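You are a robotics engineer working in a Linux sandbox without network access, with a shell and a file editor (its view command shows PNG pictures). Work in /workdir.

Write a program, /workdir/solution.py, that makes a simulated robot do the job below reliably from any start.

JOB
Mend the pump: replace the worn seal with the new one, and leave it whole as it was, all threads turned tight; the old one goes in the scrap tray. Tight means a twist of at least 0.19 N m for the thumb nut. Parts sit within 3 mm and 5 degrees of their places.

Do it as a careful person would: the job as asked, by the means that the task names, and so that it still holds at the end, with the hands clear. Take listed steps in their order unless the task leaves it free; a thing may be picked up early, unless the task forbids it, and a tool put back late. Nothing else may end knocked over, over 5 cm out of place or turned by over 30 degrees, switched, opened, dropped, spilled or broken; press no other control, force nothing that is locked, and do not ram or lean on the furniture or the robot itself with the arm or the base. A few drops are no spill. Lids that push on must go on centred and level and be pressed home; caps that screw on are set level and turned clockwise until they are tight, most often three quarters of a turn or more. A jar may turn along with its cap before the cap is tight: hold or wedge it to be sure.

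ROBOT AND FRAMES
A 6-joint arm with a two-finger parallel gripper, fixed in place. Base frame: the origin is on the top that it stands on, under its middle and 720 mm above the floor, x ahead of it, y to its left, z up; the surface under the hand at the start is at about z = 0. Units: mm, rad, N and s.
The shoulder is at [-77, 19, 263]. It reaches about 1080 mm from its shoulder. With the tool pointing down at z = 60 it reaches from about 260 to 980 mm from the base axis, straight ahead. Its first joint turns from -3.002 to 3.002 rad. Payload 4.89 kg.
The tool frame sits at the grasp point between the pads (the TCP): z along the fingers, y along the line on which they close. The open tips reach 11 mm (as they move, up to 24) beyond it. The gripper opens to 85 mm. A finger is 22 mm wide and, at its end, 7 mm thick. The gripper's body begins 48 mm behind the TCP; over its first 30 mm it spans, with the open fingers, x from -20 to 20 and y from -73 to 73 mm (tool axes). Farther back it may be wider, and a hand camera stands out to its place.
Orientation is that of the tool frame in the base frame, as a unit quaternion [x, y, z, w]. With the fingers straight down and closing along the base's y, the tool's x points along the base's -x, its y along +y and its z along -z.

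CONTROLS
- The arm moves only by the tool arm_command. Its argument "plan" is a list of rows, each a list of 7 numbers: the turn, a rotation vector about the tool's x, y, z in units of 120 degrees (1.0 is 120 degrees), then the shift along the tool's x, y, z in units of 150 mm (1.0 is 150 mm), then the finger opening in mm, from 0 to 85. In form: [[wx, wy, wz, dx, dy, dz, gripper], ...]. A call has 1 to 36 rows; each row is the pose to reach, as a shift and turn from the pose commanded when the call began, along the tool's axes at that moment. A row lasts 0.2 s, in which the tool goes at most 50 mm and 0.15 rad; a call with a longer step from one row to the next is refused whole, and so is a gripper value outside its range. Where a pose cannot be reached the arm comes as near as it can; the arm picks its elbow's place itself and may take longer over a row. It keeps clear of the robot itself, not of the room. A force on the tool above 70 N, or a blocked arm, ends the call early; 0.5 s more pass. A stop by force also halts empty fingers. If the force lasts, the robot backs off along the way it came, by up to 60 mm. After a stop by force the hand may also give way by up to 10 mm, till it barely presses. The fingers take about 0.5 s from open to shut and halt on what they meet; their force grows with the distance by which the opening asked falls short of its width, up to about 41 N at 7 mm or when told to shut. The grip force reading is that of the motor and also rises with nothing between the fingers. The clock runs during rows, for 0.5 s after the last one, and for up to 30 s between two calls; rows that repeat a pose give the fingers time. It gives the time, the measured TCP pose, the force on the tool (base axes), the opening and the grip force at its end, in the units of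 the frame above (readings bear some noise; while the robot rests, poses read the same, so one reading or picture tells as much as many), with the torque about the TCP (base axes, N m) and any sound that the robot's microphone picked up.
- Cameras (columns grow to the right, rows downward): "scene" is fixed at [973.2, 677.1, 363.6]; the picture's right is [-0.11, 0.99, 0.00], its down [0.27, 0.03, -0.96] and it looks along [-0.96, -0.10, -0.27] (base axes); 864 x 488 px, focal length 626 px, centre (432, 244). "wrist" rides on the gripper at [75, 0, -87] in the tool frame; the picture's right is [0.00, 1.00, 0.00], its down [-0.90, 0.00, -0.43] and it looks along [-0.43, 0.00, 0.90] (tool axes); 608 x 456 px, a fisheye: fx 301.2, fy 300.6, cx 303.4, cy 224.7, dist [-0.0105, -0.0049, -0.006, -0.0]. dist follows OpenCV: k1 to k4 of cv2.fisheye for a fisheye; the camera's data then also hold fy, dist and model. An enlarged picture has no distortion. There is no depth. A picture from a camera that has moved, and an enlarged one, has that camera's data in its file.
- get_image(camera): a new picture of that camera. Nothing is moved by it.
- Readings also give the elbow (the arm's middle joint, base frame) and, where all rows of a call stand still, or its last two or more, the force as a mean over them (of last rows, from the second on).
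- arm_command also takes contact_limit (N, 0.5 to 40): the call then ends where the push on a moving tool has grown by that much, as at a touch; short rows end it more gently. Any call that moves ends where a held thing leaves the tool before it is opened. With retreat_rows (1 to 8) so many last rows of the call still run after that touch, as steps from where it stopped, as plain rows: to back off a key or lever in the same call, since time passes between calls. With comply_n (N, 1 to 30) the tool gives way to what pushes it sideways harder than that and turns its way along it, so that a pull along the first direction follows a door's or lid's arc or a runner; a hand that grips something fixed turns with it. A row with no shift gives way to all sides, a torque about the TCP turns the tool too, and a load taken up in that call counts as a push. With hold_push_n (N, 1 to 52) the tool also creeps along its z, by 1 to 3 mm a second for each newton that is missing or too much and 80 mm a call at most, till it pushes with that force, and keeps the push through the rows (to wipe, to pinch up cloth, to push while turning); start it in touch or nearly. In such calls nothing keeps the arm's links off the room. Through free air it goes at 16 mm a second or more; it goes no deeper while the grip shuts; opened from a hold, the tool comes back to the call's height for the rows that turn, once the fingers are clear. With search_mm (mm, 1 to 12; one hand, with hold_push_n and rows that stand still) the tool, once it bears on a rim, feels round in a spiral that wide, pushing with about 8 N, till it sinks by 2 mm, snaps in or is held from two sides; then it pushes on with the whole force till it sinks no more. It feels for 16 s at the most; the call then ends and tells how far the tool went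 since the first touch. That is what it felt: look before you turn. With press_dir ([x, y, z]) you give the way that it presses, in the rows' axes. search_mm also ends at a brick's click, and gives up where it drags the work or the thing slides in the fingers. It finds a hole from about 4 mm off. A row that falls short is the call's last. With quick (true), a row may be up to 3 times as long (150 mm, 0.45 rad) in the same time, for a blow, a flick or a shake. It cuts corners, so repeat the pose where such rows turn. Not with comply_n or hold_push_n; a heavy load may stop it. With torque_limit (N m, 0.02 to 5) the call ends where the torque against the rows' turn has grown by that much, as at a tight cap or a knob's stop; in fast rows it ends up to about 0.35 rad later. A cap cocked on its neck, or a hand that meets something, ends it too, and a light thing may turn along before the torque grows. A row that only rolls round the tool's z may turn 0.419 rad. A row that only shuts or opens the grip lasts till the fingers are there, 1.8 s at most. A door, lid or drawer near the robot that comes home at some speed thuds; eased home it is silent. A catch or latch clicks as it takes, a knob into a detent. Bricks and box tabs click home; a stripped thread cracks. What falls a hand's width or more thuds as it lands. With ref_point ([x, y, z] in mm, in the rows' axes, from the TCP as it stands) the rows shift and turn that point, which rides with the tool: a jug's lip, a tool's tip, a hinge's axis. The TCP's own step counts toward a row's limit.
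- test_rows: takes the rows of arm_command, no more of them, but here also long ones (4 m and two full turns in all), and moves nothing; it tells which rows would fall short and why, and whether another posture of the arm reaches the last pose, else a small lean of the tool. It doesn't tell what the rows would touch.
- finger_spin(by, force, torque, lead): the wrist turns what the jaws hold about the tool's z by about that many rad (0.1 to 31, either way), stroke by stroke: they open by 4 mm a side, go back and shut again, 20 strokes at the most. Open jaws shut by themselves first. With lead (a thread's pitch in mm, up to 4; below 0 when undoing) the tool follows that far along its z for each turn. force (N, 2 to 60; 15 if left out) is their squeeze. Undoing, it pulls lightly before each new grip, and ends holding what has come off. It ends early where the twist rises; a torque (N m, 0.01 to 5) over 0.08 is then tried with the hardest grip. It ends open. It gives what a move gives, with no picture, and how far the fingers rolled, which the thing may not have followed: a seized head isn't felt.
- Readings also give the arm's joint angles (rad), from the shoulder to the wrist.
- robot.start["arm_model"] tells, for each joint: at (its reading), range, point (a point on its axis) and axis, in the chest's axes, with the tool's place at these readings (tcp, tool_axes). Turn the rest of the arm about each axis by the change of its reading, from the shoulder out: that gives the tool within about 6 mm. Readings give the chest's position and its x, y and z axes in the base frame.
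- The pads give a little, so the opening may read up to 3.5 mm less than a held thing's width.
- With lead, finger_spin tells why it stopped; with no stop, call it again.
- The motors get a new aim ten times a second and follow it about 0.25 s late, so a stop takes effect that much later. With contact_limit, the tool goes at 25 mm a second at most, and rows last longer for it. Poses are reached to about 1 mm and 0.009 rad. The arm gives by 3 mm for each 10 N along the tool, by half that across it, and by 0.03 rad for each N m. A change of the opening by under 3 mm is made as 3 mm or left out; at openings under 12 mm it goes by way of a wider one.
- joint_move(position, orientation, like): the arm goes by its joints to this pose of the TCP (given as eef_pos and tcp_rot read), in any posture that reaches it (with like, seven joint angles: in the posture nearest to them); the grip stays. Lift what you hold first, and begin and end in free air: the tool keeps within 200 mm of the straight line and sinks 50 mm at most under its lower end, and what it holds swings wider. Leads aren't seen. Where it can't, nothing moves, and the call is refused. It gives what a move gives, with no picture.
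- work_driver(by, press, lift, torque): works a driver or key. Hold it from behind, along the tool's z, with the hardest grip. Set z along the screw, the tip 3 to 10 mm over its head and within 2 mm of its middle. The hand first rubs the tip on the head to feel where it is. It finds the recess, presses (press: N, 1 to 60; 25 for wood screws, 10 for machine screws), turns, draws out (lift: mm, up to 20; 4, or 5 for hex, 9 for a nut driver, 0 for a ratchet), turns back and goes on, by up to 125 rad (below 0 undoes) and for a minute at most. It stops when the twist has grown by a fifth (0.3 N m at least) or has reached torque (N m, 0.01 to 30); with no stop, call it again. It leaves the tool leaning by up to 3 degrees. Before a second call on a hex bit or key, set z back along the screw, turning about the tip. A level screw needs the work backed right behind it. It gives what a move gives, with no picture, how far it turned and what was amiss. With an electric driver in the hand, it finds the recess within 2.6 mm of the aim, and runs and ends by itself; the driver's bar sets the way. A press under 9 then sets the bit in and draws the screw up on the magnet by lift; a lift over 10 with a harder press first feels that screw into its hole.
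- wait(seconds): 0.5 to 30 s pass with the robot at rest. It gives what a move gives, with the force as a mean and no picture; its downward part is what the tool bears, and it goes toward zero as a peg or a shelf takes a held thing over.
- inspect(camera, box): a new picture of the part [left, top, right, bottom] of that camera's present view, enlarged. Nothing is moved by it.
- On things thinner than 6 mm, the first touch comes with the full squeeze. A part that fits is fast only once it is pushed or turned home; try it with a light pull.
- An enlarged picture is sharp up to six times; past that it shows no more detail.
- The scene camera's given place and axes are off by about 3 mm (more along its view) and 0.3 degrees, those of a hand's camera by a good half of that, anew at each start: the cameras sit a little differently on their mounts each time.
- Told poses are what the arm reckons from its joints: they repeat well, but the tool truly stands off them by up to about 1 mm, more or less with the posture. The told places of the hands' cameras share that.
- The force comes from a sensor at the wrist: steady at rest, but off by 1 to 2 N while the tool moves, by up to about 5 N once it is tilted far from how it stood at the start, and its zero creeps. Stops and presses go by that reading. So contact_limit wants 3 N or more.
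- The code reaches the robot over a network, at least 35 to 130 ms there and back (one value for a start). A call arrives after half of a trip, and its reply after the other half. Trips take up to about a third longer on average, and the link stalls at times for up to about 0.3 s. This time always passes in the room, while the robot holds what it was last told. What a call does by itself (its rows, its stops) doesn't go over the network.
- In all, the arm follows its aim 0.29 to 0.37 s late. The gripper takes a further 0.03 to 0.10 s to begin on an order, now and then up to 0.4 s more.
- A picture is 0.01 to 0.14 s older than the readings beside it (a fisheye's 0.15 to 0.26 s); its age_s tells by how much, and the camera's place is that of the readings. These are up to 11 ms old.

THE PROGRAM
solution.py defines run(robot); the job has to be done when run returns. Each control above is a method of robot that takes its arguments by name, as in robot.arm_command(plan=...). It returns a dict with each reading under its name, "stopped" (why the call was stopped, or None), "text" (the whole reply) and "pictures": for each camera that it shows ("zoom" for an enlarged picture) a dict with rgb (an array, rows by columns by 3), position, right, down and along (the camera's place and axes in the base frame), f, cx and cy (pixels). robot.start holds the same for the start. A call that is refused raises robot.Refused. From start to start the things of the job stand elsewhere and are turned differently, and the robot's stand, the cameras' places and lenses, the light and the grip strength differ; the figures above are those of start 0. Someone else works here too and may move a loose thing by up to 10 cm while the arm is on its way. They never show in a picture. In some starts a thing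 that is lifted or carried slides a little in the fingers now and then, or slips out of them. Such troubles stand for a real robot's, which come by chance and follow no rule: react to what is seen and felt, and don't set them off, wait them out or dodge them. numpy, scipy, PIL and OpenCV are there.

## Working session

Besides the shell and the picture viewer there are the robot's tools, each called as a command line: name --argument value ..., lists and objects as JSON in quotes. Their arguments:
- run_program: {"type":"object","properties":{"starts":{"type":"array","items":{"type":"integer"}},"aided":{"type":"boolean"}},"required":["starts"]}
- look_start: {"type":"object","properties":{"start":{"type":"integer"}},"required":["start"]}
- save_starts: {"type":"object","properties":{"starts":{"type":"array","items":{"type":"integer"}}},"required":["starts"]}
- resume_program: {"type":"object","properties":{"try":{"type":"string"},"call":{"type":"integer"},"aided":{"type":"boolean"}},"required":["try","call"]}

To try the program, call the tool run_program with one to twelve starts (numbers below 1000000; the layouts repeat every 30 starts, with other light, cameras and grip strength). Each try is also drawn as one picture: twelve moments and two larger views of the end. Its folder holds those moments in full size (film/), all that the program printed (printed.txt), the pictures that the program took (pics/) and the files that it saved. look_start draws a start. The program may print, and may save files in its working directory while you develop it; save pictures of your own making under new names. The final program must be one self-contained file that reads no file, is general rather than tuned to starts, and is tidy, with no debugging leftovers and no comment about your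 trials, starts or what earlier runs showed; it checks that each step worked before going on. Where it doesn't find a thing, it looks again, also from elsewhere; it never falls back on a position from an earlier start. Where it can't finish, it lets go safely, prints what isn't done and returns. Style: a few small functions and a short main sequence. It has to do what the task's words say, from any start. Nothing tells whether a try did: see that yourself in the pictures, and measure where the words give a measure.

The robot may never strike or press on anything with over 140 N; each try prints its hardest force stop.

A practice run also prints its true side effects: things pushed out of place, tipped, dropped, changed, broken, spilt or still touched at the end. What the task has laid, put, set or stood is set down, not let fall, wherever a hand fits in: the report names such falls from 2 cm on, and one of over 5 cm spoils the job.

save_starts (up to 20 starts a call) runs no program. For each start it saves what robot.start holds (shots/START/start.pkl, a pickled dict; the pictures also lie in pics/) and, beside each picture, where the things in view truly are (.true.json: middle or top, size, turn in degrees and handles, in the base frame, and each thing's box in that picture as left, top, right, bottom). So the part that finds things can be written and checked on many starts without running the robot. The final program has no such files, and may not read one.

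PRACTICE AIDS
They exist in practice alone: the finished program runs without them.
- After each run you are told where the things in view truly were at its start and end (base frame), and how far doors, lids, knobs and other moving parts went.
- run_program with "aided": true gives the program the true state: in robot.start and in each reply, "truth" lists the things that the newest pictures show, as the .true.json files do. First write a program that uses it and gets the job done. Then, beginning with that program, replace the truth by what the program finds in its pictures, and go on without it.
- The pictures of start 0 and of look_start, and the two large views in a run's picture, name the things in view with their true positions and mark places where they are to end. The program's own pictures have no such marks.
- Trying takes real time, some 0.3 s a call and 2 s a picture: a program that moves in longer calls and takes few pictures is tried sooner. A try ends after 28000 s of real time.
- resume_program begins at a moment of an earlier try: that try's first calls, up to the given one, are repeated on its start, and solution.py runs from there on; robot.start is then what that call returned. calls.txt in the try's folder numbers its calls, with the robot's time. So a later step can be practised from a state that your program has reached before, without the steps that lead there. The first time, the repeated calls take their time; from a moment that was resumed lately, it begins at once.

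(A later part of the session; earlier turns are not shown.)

View /workdir/v/scene0.png

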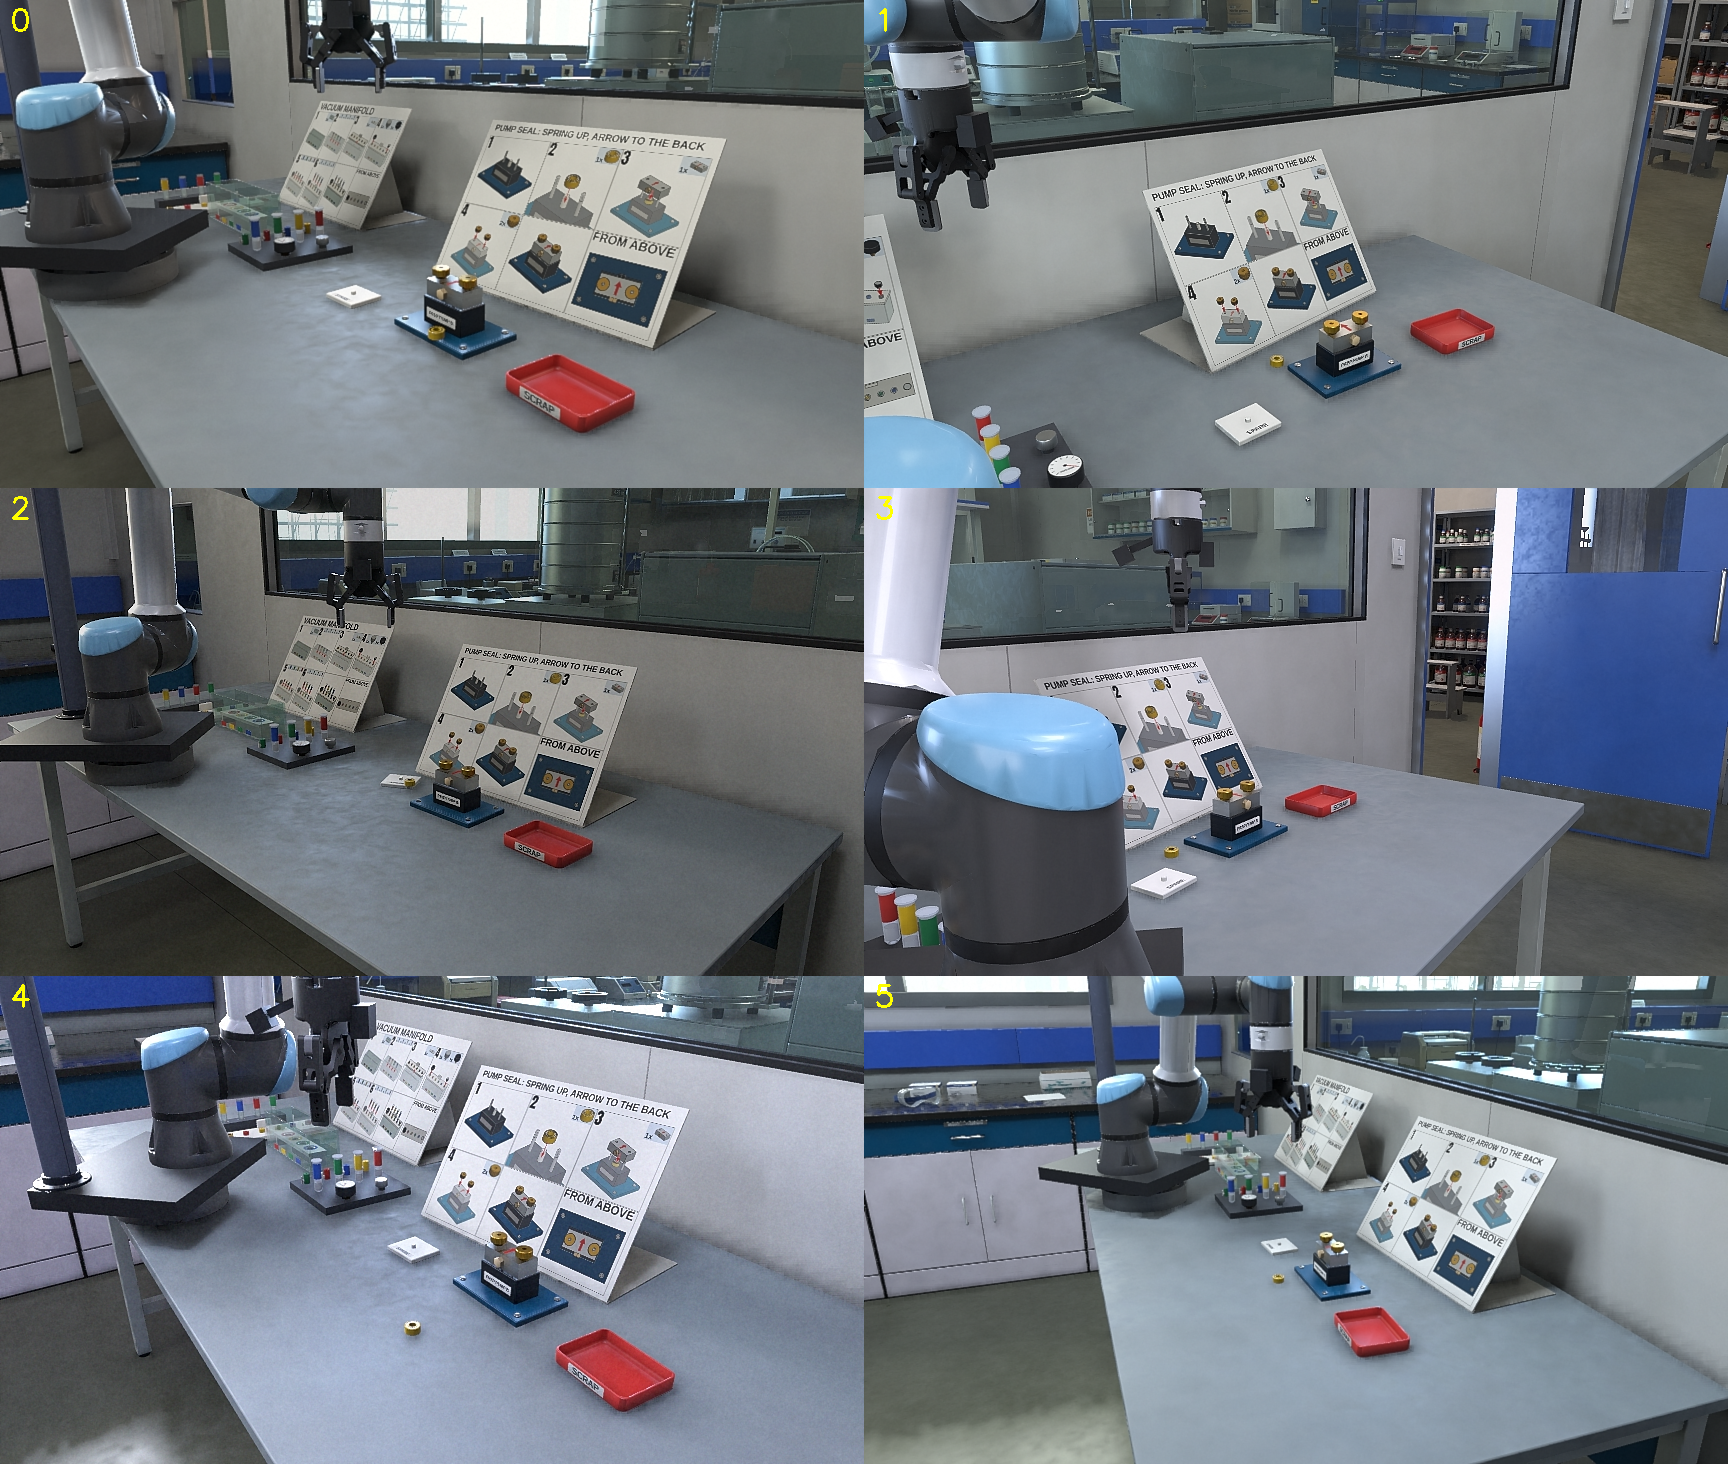

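View /workdir/v/scene1.png

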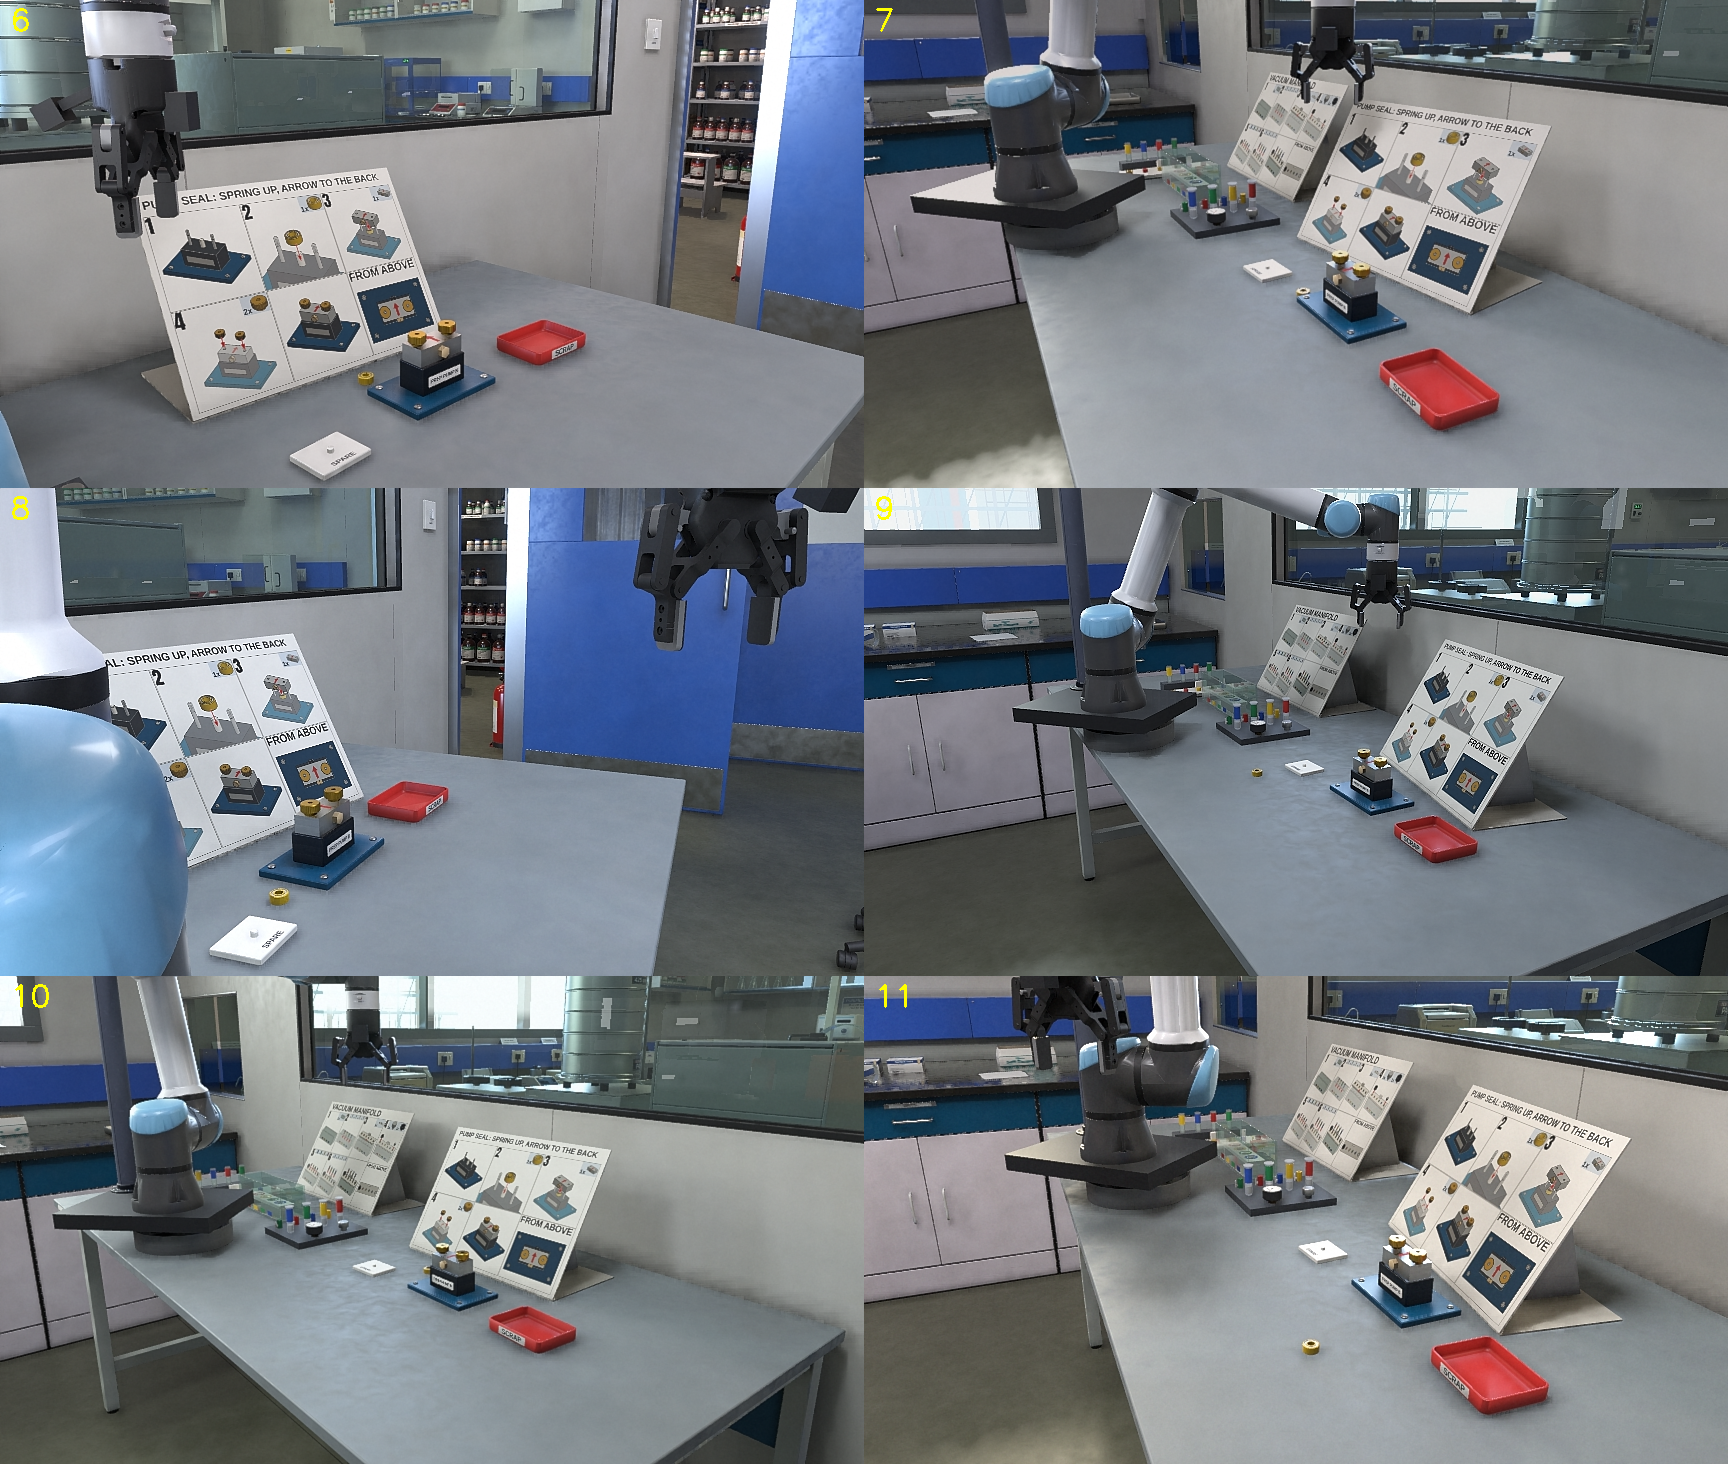

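View /workdir/v/scene2.png

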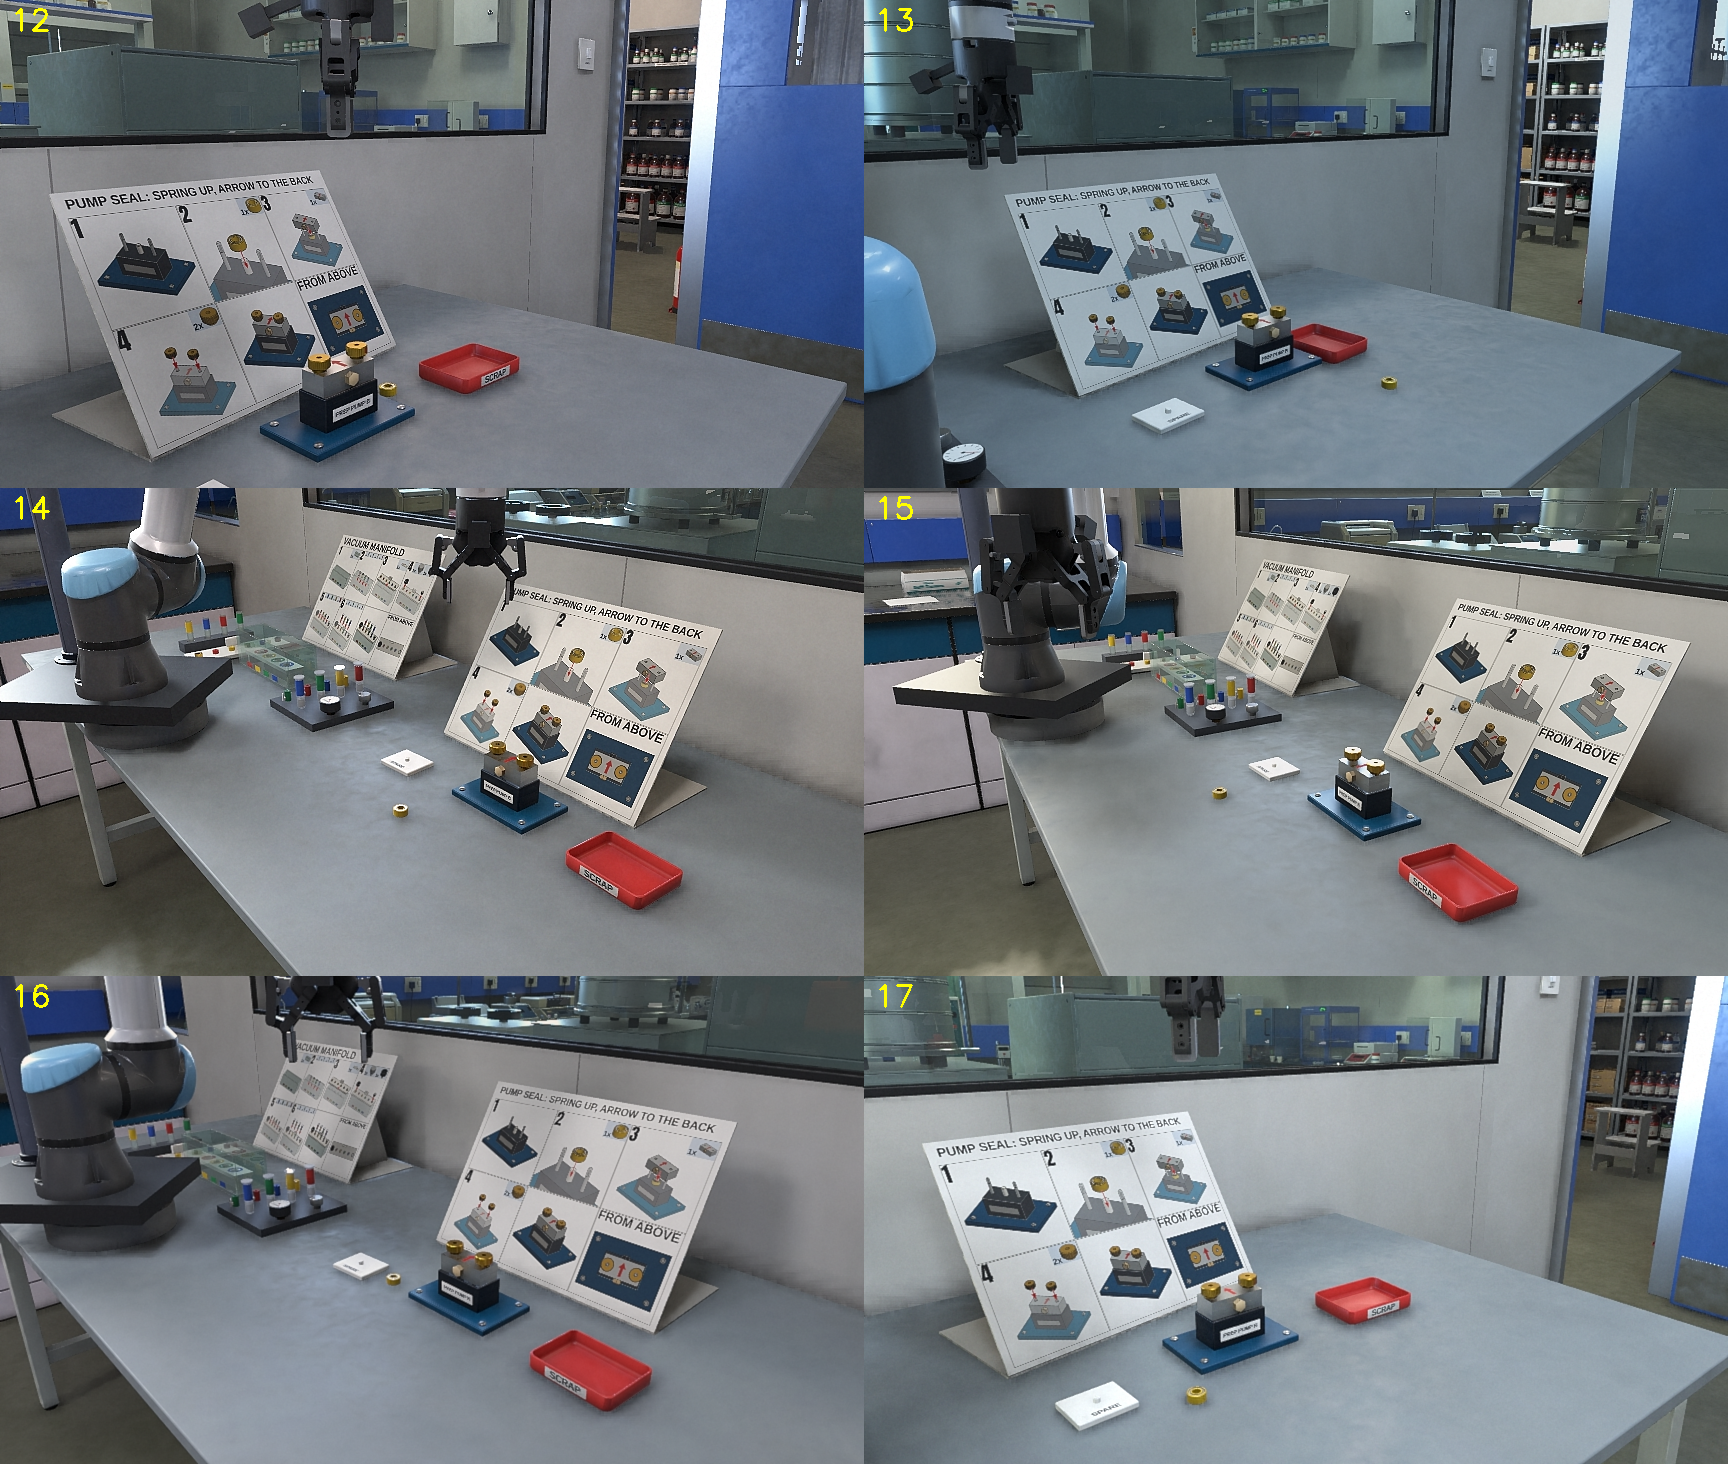

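View /workdir/v/scene3.png

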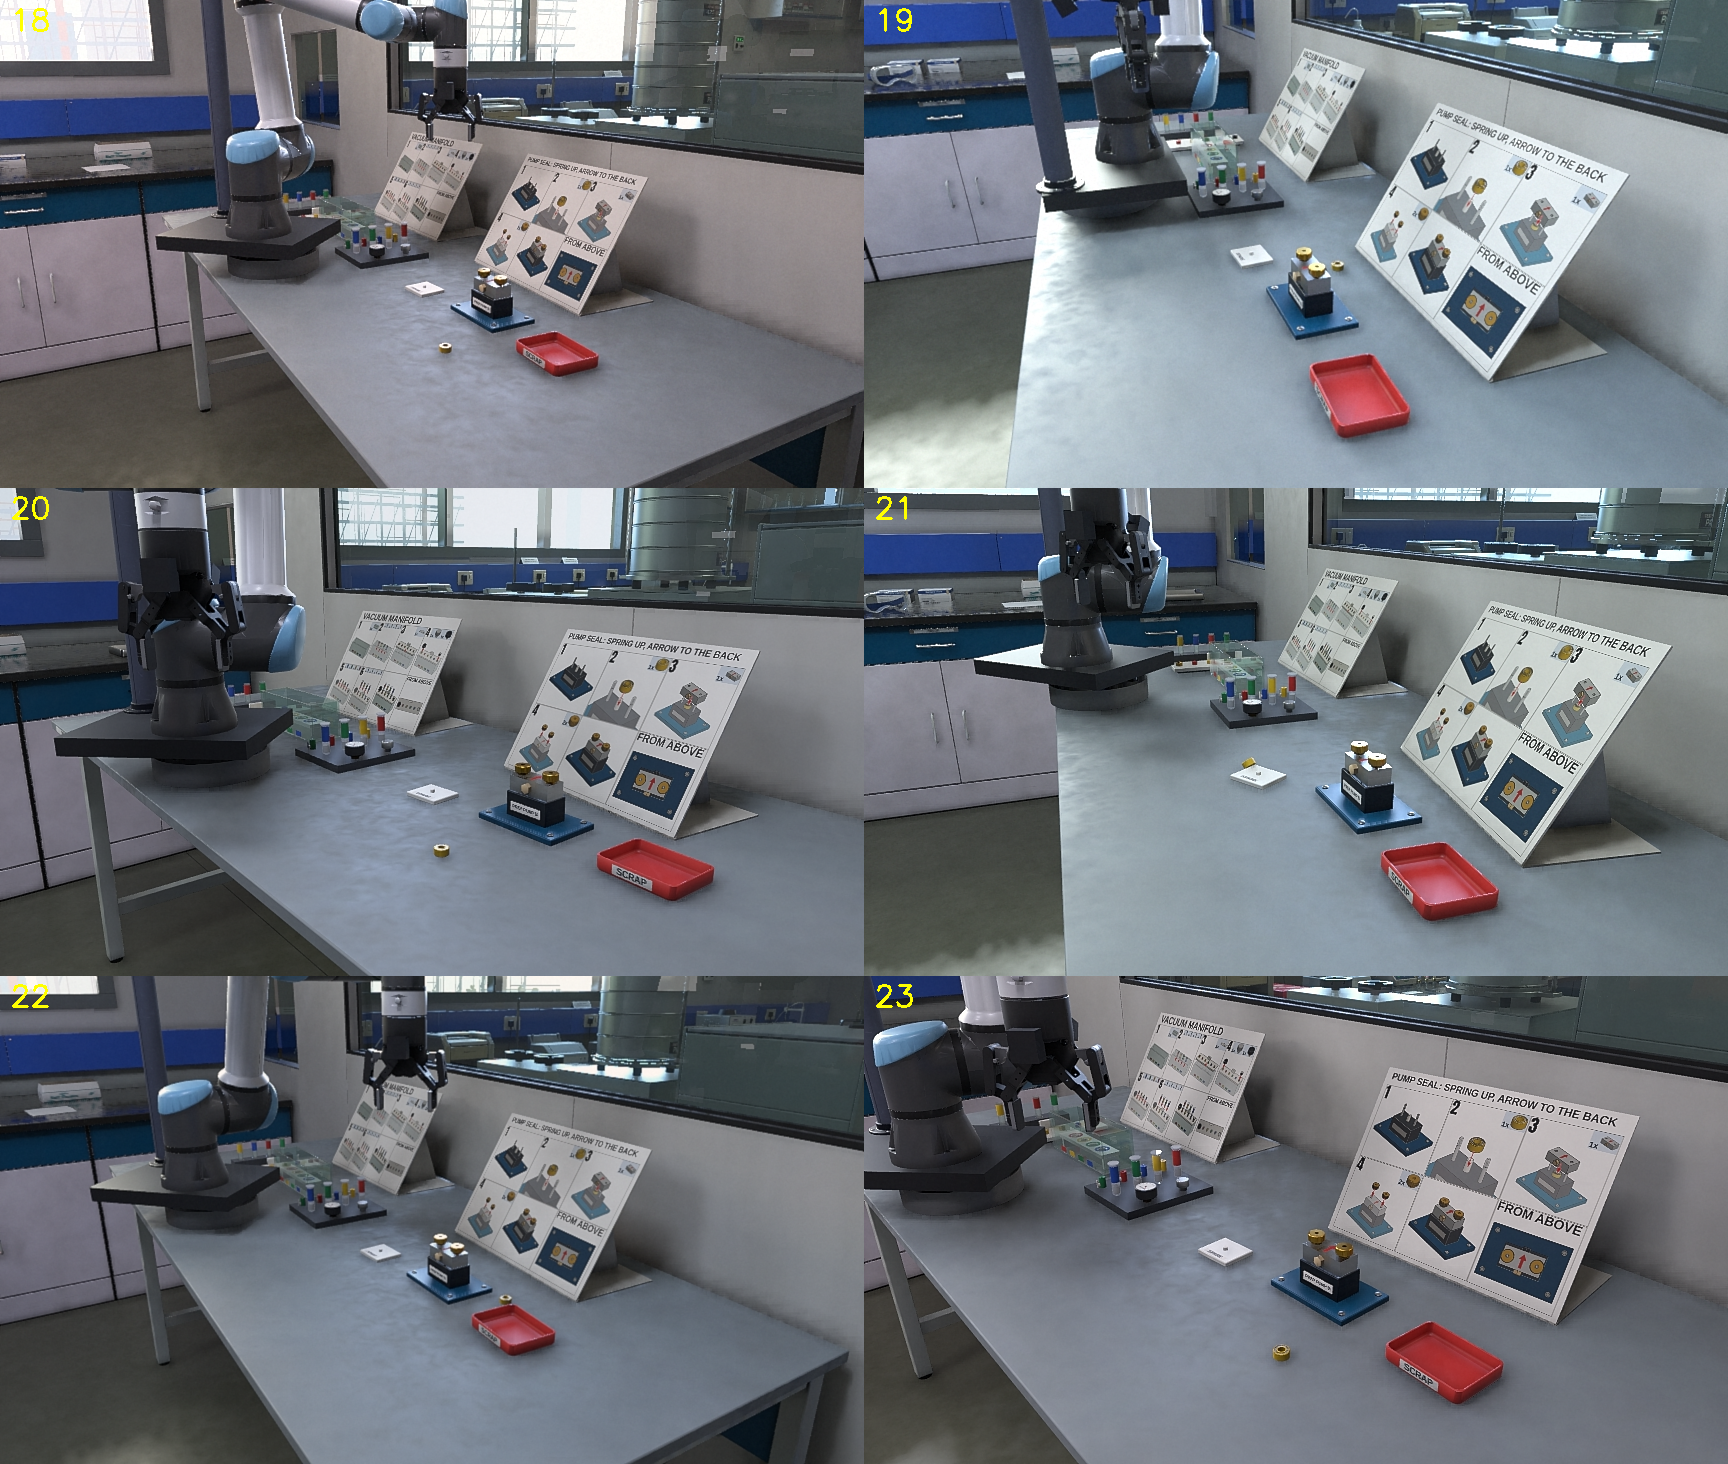

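View /workdir/v/scene4.png

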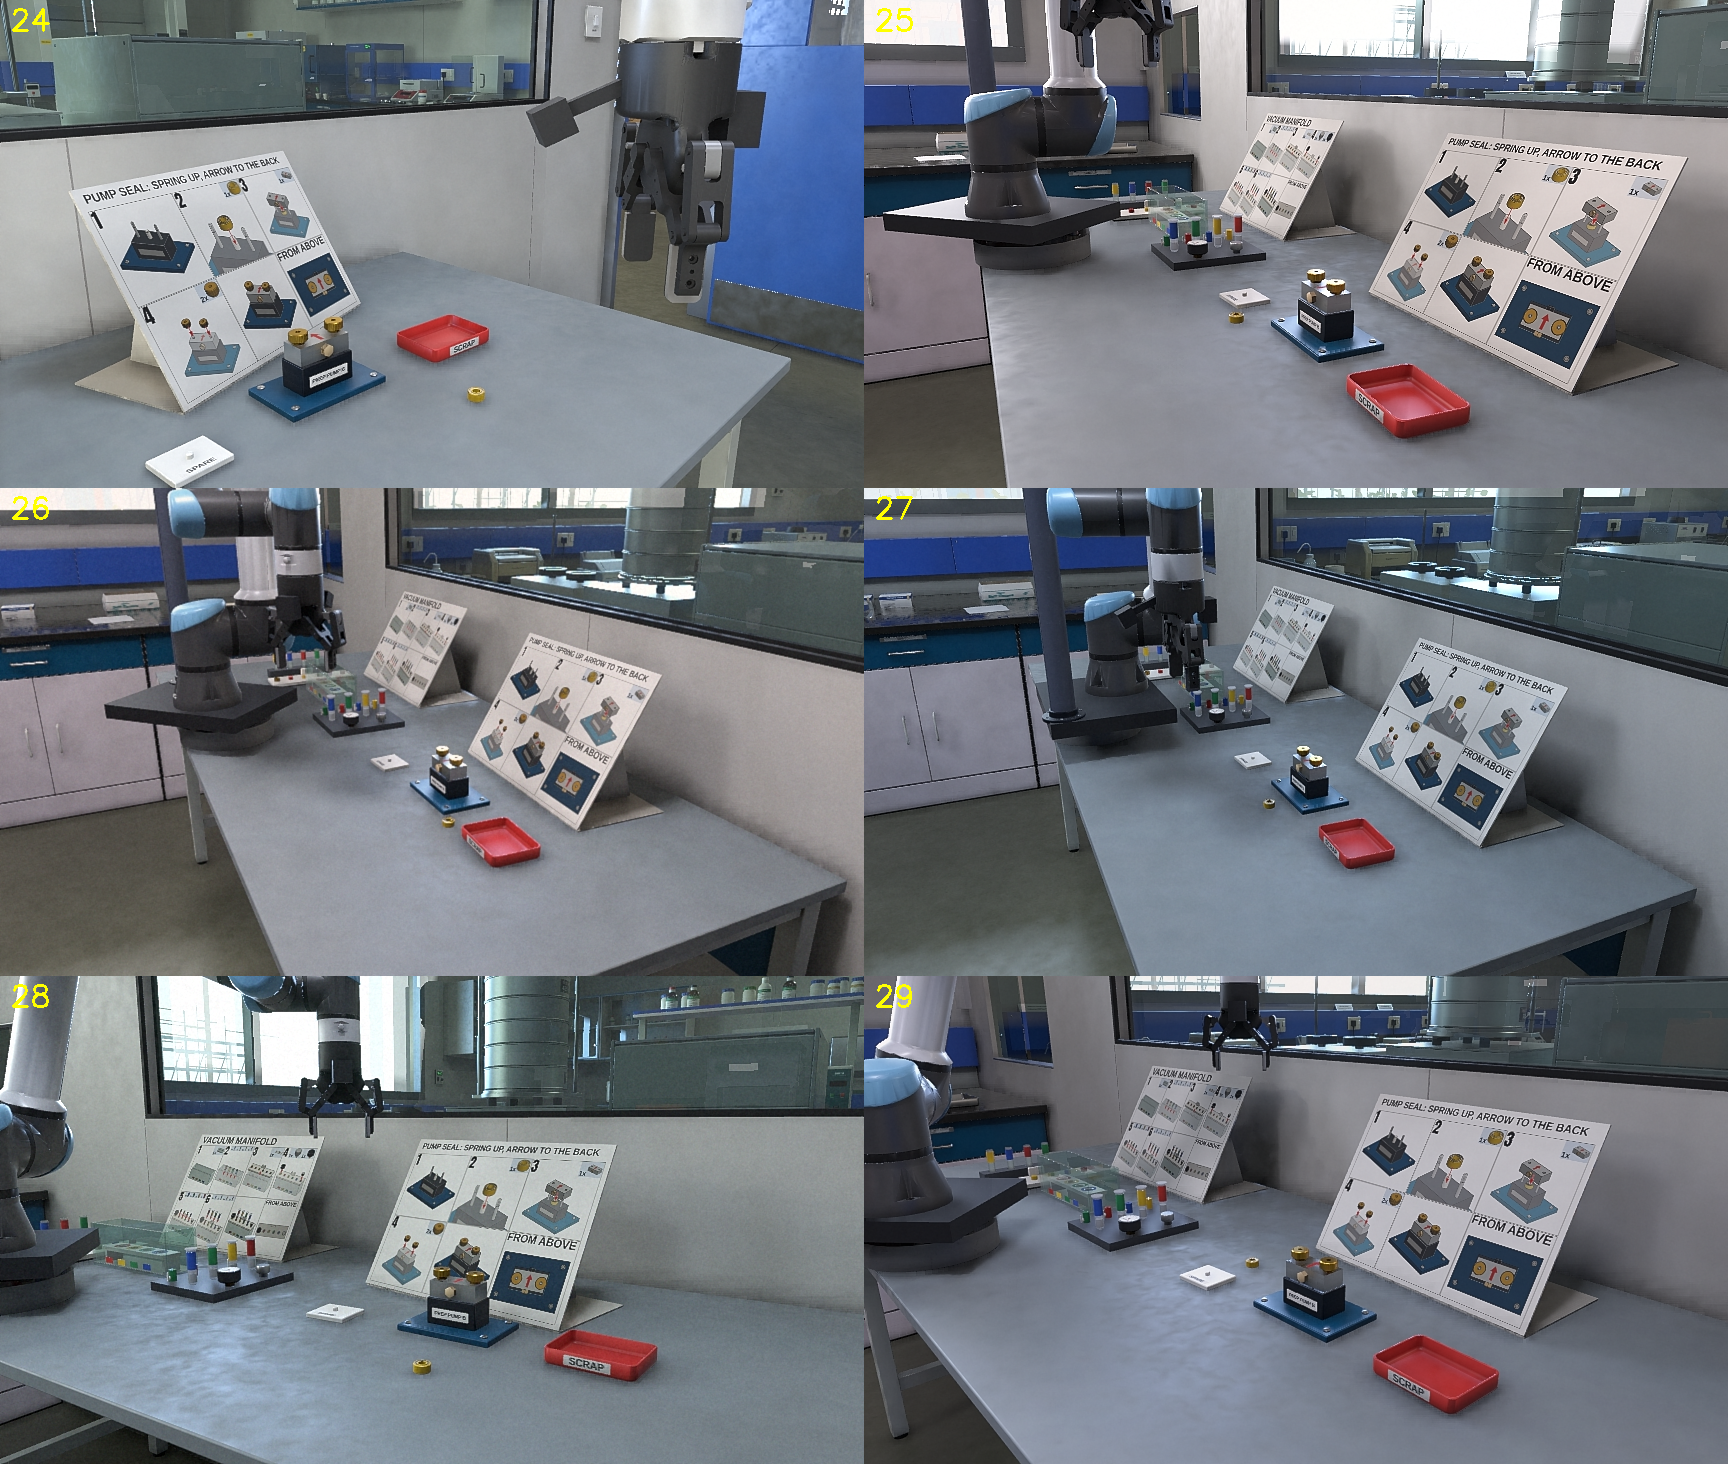

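```bash
cd /workdir; cat > lib0.py <<'EOF'
import numpy as np, cv2
from scipy.spatial.transform import Rotation as Rot

def down(yaw):
    """Tool pointing down; tool x (camera side) along the base direction yaw."""
    c, s = np.cos(yaw), np.sin(yaw)
    return Rot.from_matrix(np.array([[c, s, 0], [s, -c, 0], [0, 0, -1]]))

class Arm:
    def __init__(self, robot):
        self.r = robot
        self.last = robot.start
        self.p = np.array(robot.start['eef_pos'], float)
        self.R = Rot.from_quat(robot.start['tcp_rot'])
        self.g = min(85, robot.start['gripper_width'])
    def sync(self, res):
        self.last = res
        self.p = np.array(res['eef_pos'], float)
        self.R = Rot.from_quat(res['tcp_rot'])
        return res
    def move(self, p=None, R=None, g=None, step=40, hold=0, **kw):
        p = self.p if p is None else np.array(p, float)
        R = self.R if R is None else R
        g = self.g if g is None else g
        d = self.R.inv().apply(p - self.p); w = (self.R.inv() * R).as_rotvec()
        n = int(max(1, np.ceil(np.linalg.norm(d) / step), np.ceil(np.linalg.norm(w) / 0.14)))
        if n + hold > 36:
            self.move(self.p + (p - self.p) / 2, self.R * Rot.from_rotvec(w / 2), g, step)
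            return self.move(p, R, g, step, hold, **kw)
        rows = [[*(w * k / n / np.radians(120)), *(d * k / n / 150), g] for k in range(1, n + 1)]
        rows += [rows[-1]] * hold
        res = self.r.arm_command(plan=[[float(v) for v in r] for r in rows], **kw)
        self.g = g
        self.last = res
        if res['stopped'] or kw.get('hold_push_n'):
            self.sync(res)
        else:
            self.p, self.R = p, R
        return res
def truth(res, name):
    t = res['truth']
    t = t['things'] if isinstance(t, dict) else t
    return [x for x in t if x['name'] == name]
EOF
cat lib0.py > solution.py; cat >> solution.py <<'EOF'
def run(robot):
    a = Arm(robot)
    print(robot.start['truth'])
    head = truth(robot.start, 'pump head')[0]
    seal = truth(robot.start, 'new seal')[0]
    robot.inspect(camera='scene', box=[430, 110, 740, 360])
    robot.inspect(camera='scene', box=[385, 250, 530, 365])
    c = np.array(head['centre']); yaw = np.radians(head['yaw']) - np.pi/2
    r = a.move([c[0], c[1], 250], down(yaw), 85)
    print(r['text']); print(r.keys(), r['pictures'].keys())
    r = a.move([c[0], c[1], 125])
    print(r['text'])
    r = robot.get_image(camera='wrist'); print(r['text'])
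    r = robot.inspect(camera='wrist', box=[204, 150, 404, 320]); print(r['text'])
    print({k: (v.shape if k == 'rgb' else v) for k, v in r['pictures']['zoom'].items()})
    s = np.array(seal['centre'])
    a.move([s[0], s[1], 125])
    r = a.move([s[0], s[1], 60])
    r = robot.inspect(camera='wrist', box=[254, 180, 354, 280]); print(r['text'])
    print({k: (v.shape if k == 'rgb' else v) for k, v in r['pictures']['zoom'].items()})
    r = a.move([s[0], s[1], 160])
EOF
```

```text
(no output)
```

run_program --starts '[0]' --aided true

```text
start 0: the program ran to its end; ended at 10 s after 10 calls; force stops 0; side effects: none; picture: runs/003_start0/film.png
truly, at the start (base frame, mm): new seal middle [203.0, 595.0, 16.0], turned 133.0 degrees; pump head middle [163.0, 615.0, 62.0], turned 45.0 degrees; thumb nut middle [143.0, 595.0, 82.0], turned 45.0 degrees; thumb nut middle [182.0, 635.0, 82.0], turned 45.0 degrees; scrap top [332.0, 757.0, 4.0], turned 42.0 degrees; seal rest middle [50.0, 445.0, 7.0], turned 49.0 degrees; vacuum gauge middle [-122.0, 274.0, 27.0], turned 45.0 degrees; bleed screw middle [-179.0, 330.0, 23.0], turned 45.0 degrees; green cartridge middle [-178.0, 242.0, 46.0], turned 45.0 degrees; yellow cartridge middle [-211.0, 274.0, 46.0], turned 45.0 degrees; blue cartridge middle [-146.0, 209.0, 46.0], turned 45.0 degrees; red cartridge middle [-243.0, 307.0, 46.0], turned 45.0 degrees; fittings holder middle [-194.0, 258.0, 8.0], turned 45.0 degrees; leaflet middle [-13.0, 782.0, 133.0], turned 49.0 degrees; red stopcock middle [-215.0, 201.0, 23.0], turned 45.0 degrees; blue stopcock middle [-248.0, 234.0, 23.0], turned 45.0 degrees
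truly, at the end (base frame, mm): new seal middle [203.0, 595.0, 16.0], turned 133.0 degrees; pump head middle [163.0, 615.0, 62.0], turned 45.0 degrees; thumb nut middle [143.0, 595.0, 82.0], turned 45.0 degrees; thumb nut middle [182.0, 635.0, 82.0], turned 45.0 degrees; scrap top [332.0, 757.0, 4.0], turned 42.0 degrees; scrap tray middle [332.0, 757.0, 11.0], turned 42.0 degrees; seal rest middle [50.0, 445.0, 7.0], turned 49.0 degrees; leaflet middle [-13.0, 782.0, 133.0], turned 49.0 degrees
1.0, 21.0, 73.0], 'yaw': 45.0, 'tilt': 0, 'foot_top_z': [9.0, 82.0]}, {'name': 'red cartridge', 'centre': [-243.0, 307.0, 46.0], 'size': [21.0, 21.0, 73.0], 'yaw': 45.0, 'tilt': 0, 'foot_top_z': [9.0, 82.0]}, {'name': 'fittings holder', 'centre': [-194.0, 258.0, 8.0], 'size': [170.0, 190.0, 16.0], 'yaw': 45.0, 'tilt': 0, 'foot_top_z': [0.0, 16.0]}, {'name': 'leaflet', 'centre': [-13.0, 782.0, 133.0], 'size': [420.0, 193.0, 265.0], 'yaw': 49.0, 'tilt': 0, 'foot_top_z': [0.0, 265.0]}, {'name': 'red stopcock', 'centre': [-215.0, 201.0, 23.0], 'size': [13.0, 18.0, 28.0], 'yaw': 45.0, 'tilt': 0, 'foot_top_z': [9.0, 37.0]}, {'name': 'blue stopcock', 'centre': [-248.0, 234.0, 23.0], 'size': [13.0, 18.0, 28.0], 'yaw': 45.0, 'tilt': 0, 'foot_top_z': [9.0, 37.0]}]
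clock: 4.4
eef_pos: [163.1, 615.2, 250.4]
tcp_rot: [0.924, -0.382, -0.002, -0.001]
ft_force: [-0.5, -0.9, -0.1]
ft_torque: [0.1, -0.07, 0.0]
gripper_width: 85.3
grip_force: 0.0
joint angles: [1.187, 0.37, 0.0, 1.639, 2.011, 1.567, -1.171]
elbow: [111.1, 145.1, 659.0]
joints allow a turn about the tool's z of: [4.189, -1.745]
chest position: [-0.2, -0.2, 262.8]
chest axes: [[1.0, 0.0, 0.0], [0.0, 1.0, 0.0], [0.0, 0.0, 1.0]]
dict_keys(['stopped', 'text', 'clock', 'eef_pos', 'tcp_rot', 'ft_force', 'ft_torque', 'gripper_width', 'grip_force', 'joint angles', 'elbow', "joints allow a turn about the tool's z of", 'chest position', 'chest axes', 'truth', 'pictures']) dict_keys([])
clock: 6.0
eef_pos: [163.7, 615.0, 125.3]
tcp_rot: [0.924, -0.383, -0.002, -0.001]
ft_force: [-0.1, -0.5, -0.8]
ft_torque: [0.06, -0.01, 0.03]
gripper_width: 85.3
grip_force: 0.0
joint angles: [1.185, 0.534, 0.0, 1.766, 2.304, 1.567, -1.171]
elbow: [134.8, 202.9, 629.0]
joints allow a turn about the tool's z of: [4.189, -1.745]
chest position: [-0.2, -0.2, 262.8]
chest axes: [[1.0, 0.0, 0.0], [0.0, 1.0, 0.0], [0.0, 0.0, 1.0]]
taken
2.82 times; it has an f, cx and cy of its own
{'position': array([217.1, 562.3, 212.4]), 'right': array([-7.054e-01, -7.088e-01,  2.000e-04]), 'down': array([-0.6379,  0.6351,  0.4356]), 'along': array([-0.3089,  0.3071, -0.9001]), 'f': 847.9, 'cx': 301.7, 'cy': 270.7, 'age_s': 0.254, 'rgb': (608, 608, 3)}
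5.94 times; it has an f, cx and cy of its own
{'position': array([257. , 542.5, 147.1]), 'right': array([-7.055e-01, -7.087e-01,  1.000e-04]), 'down': array([-0.638 ,  0.6351,  0.4355]), 'along': array([-0.3087,  0.3072, -0.9002]), 'f': 1790.6, 'cx': 300.2, 'cy': 271.0, 'age_s': 0.241, 'rgb': (608, 608, 3)}
```

```bash
cd /workdir; ls runs/003_start0 runs/003_start0/pics; cat runs/003_start0/calls.txt; cat > mont.py <<'EOF'
import sys, cv2, numpy as np
out, cols, h = sys.argv[1], int(sys.argv[2]), int(sys.argv[3])
ims=[]
for f in sys.argv[4:]:
    a=cv2.imread(f); a=cv2.resize(a,(int(a.shape[1]*h/a.shape[0]),h),interpolation=cv2.INTER_AREA if h<a.shape[0] else cv2.INTER_CUBIC)
    cv2.putText(a,'/'.join(f.split('/')[-3::2])[:-4],(4,14),0,0.45,(0,255,255),1); ims.append(a)
w=max(a.shape[1] for a in ims)
ims=[np.pad(a,((0,0),(0,w-a.shape[1]),(0,0))) for a in ims]
while len(ims)%cols: ims.append(ims[0]*0)
cv2.imwrite(out,np.vstack([np.hstack(ims[k:k+cols]) for k in range(0,len(ims),cols)]))
EOF
python3 mont.py v/a.png 3 560 runs/003_start0/pics/*zoom*.png  $(ls runs/003_start0/pics/*wrist*.png | tail -1)
```

```text
runs/003_start0:
calls.txt
film
film.png
pics
printed.txt
solution.py

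runs/003_start0/pics:
000_scene.json
000_scene.png
000_wrist.json
000_wrist.png
001_zoom.json
001_zoom.png
002_zoom.json
002_zoom.png
006_wrist.json
006_wrist.png
007_zoom.json
007_zoom.png
010_zoom.json
010_zoom.png
1 0.1 s inspect
2 0.2 s inspect
3 4.4 s arm_command
4 6.0 s arm_command
5 6.1 s get_image
6 6.2 s inspect
7 7.3 s arm_command
8 8.5 s arm_command
9 8.6 s inspect
10 10.0 s arm_command
```

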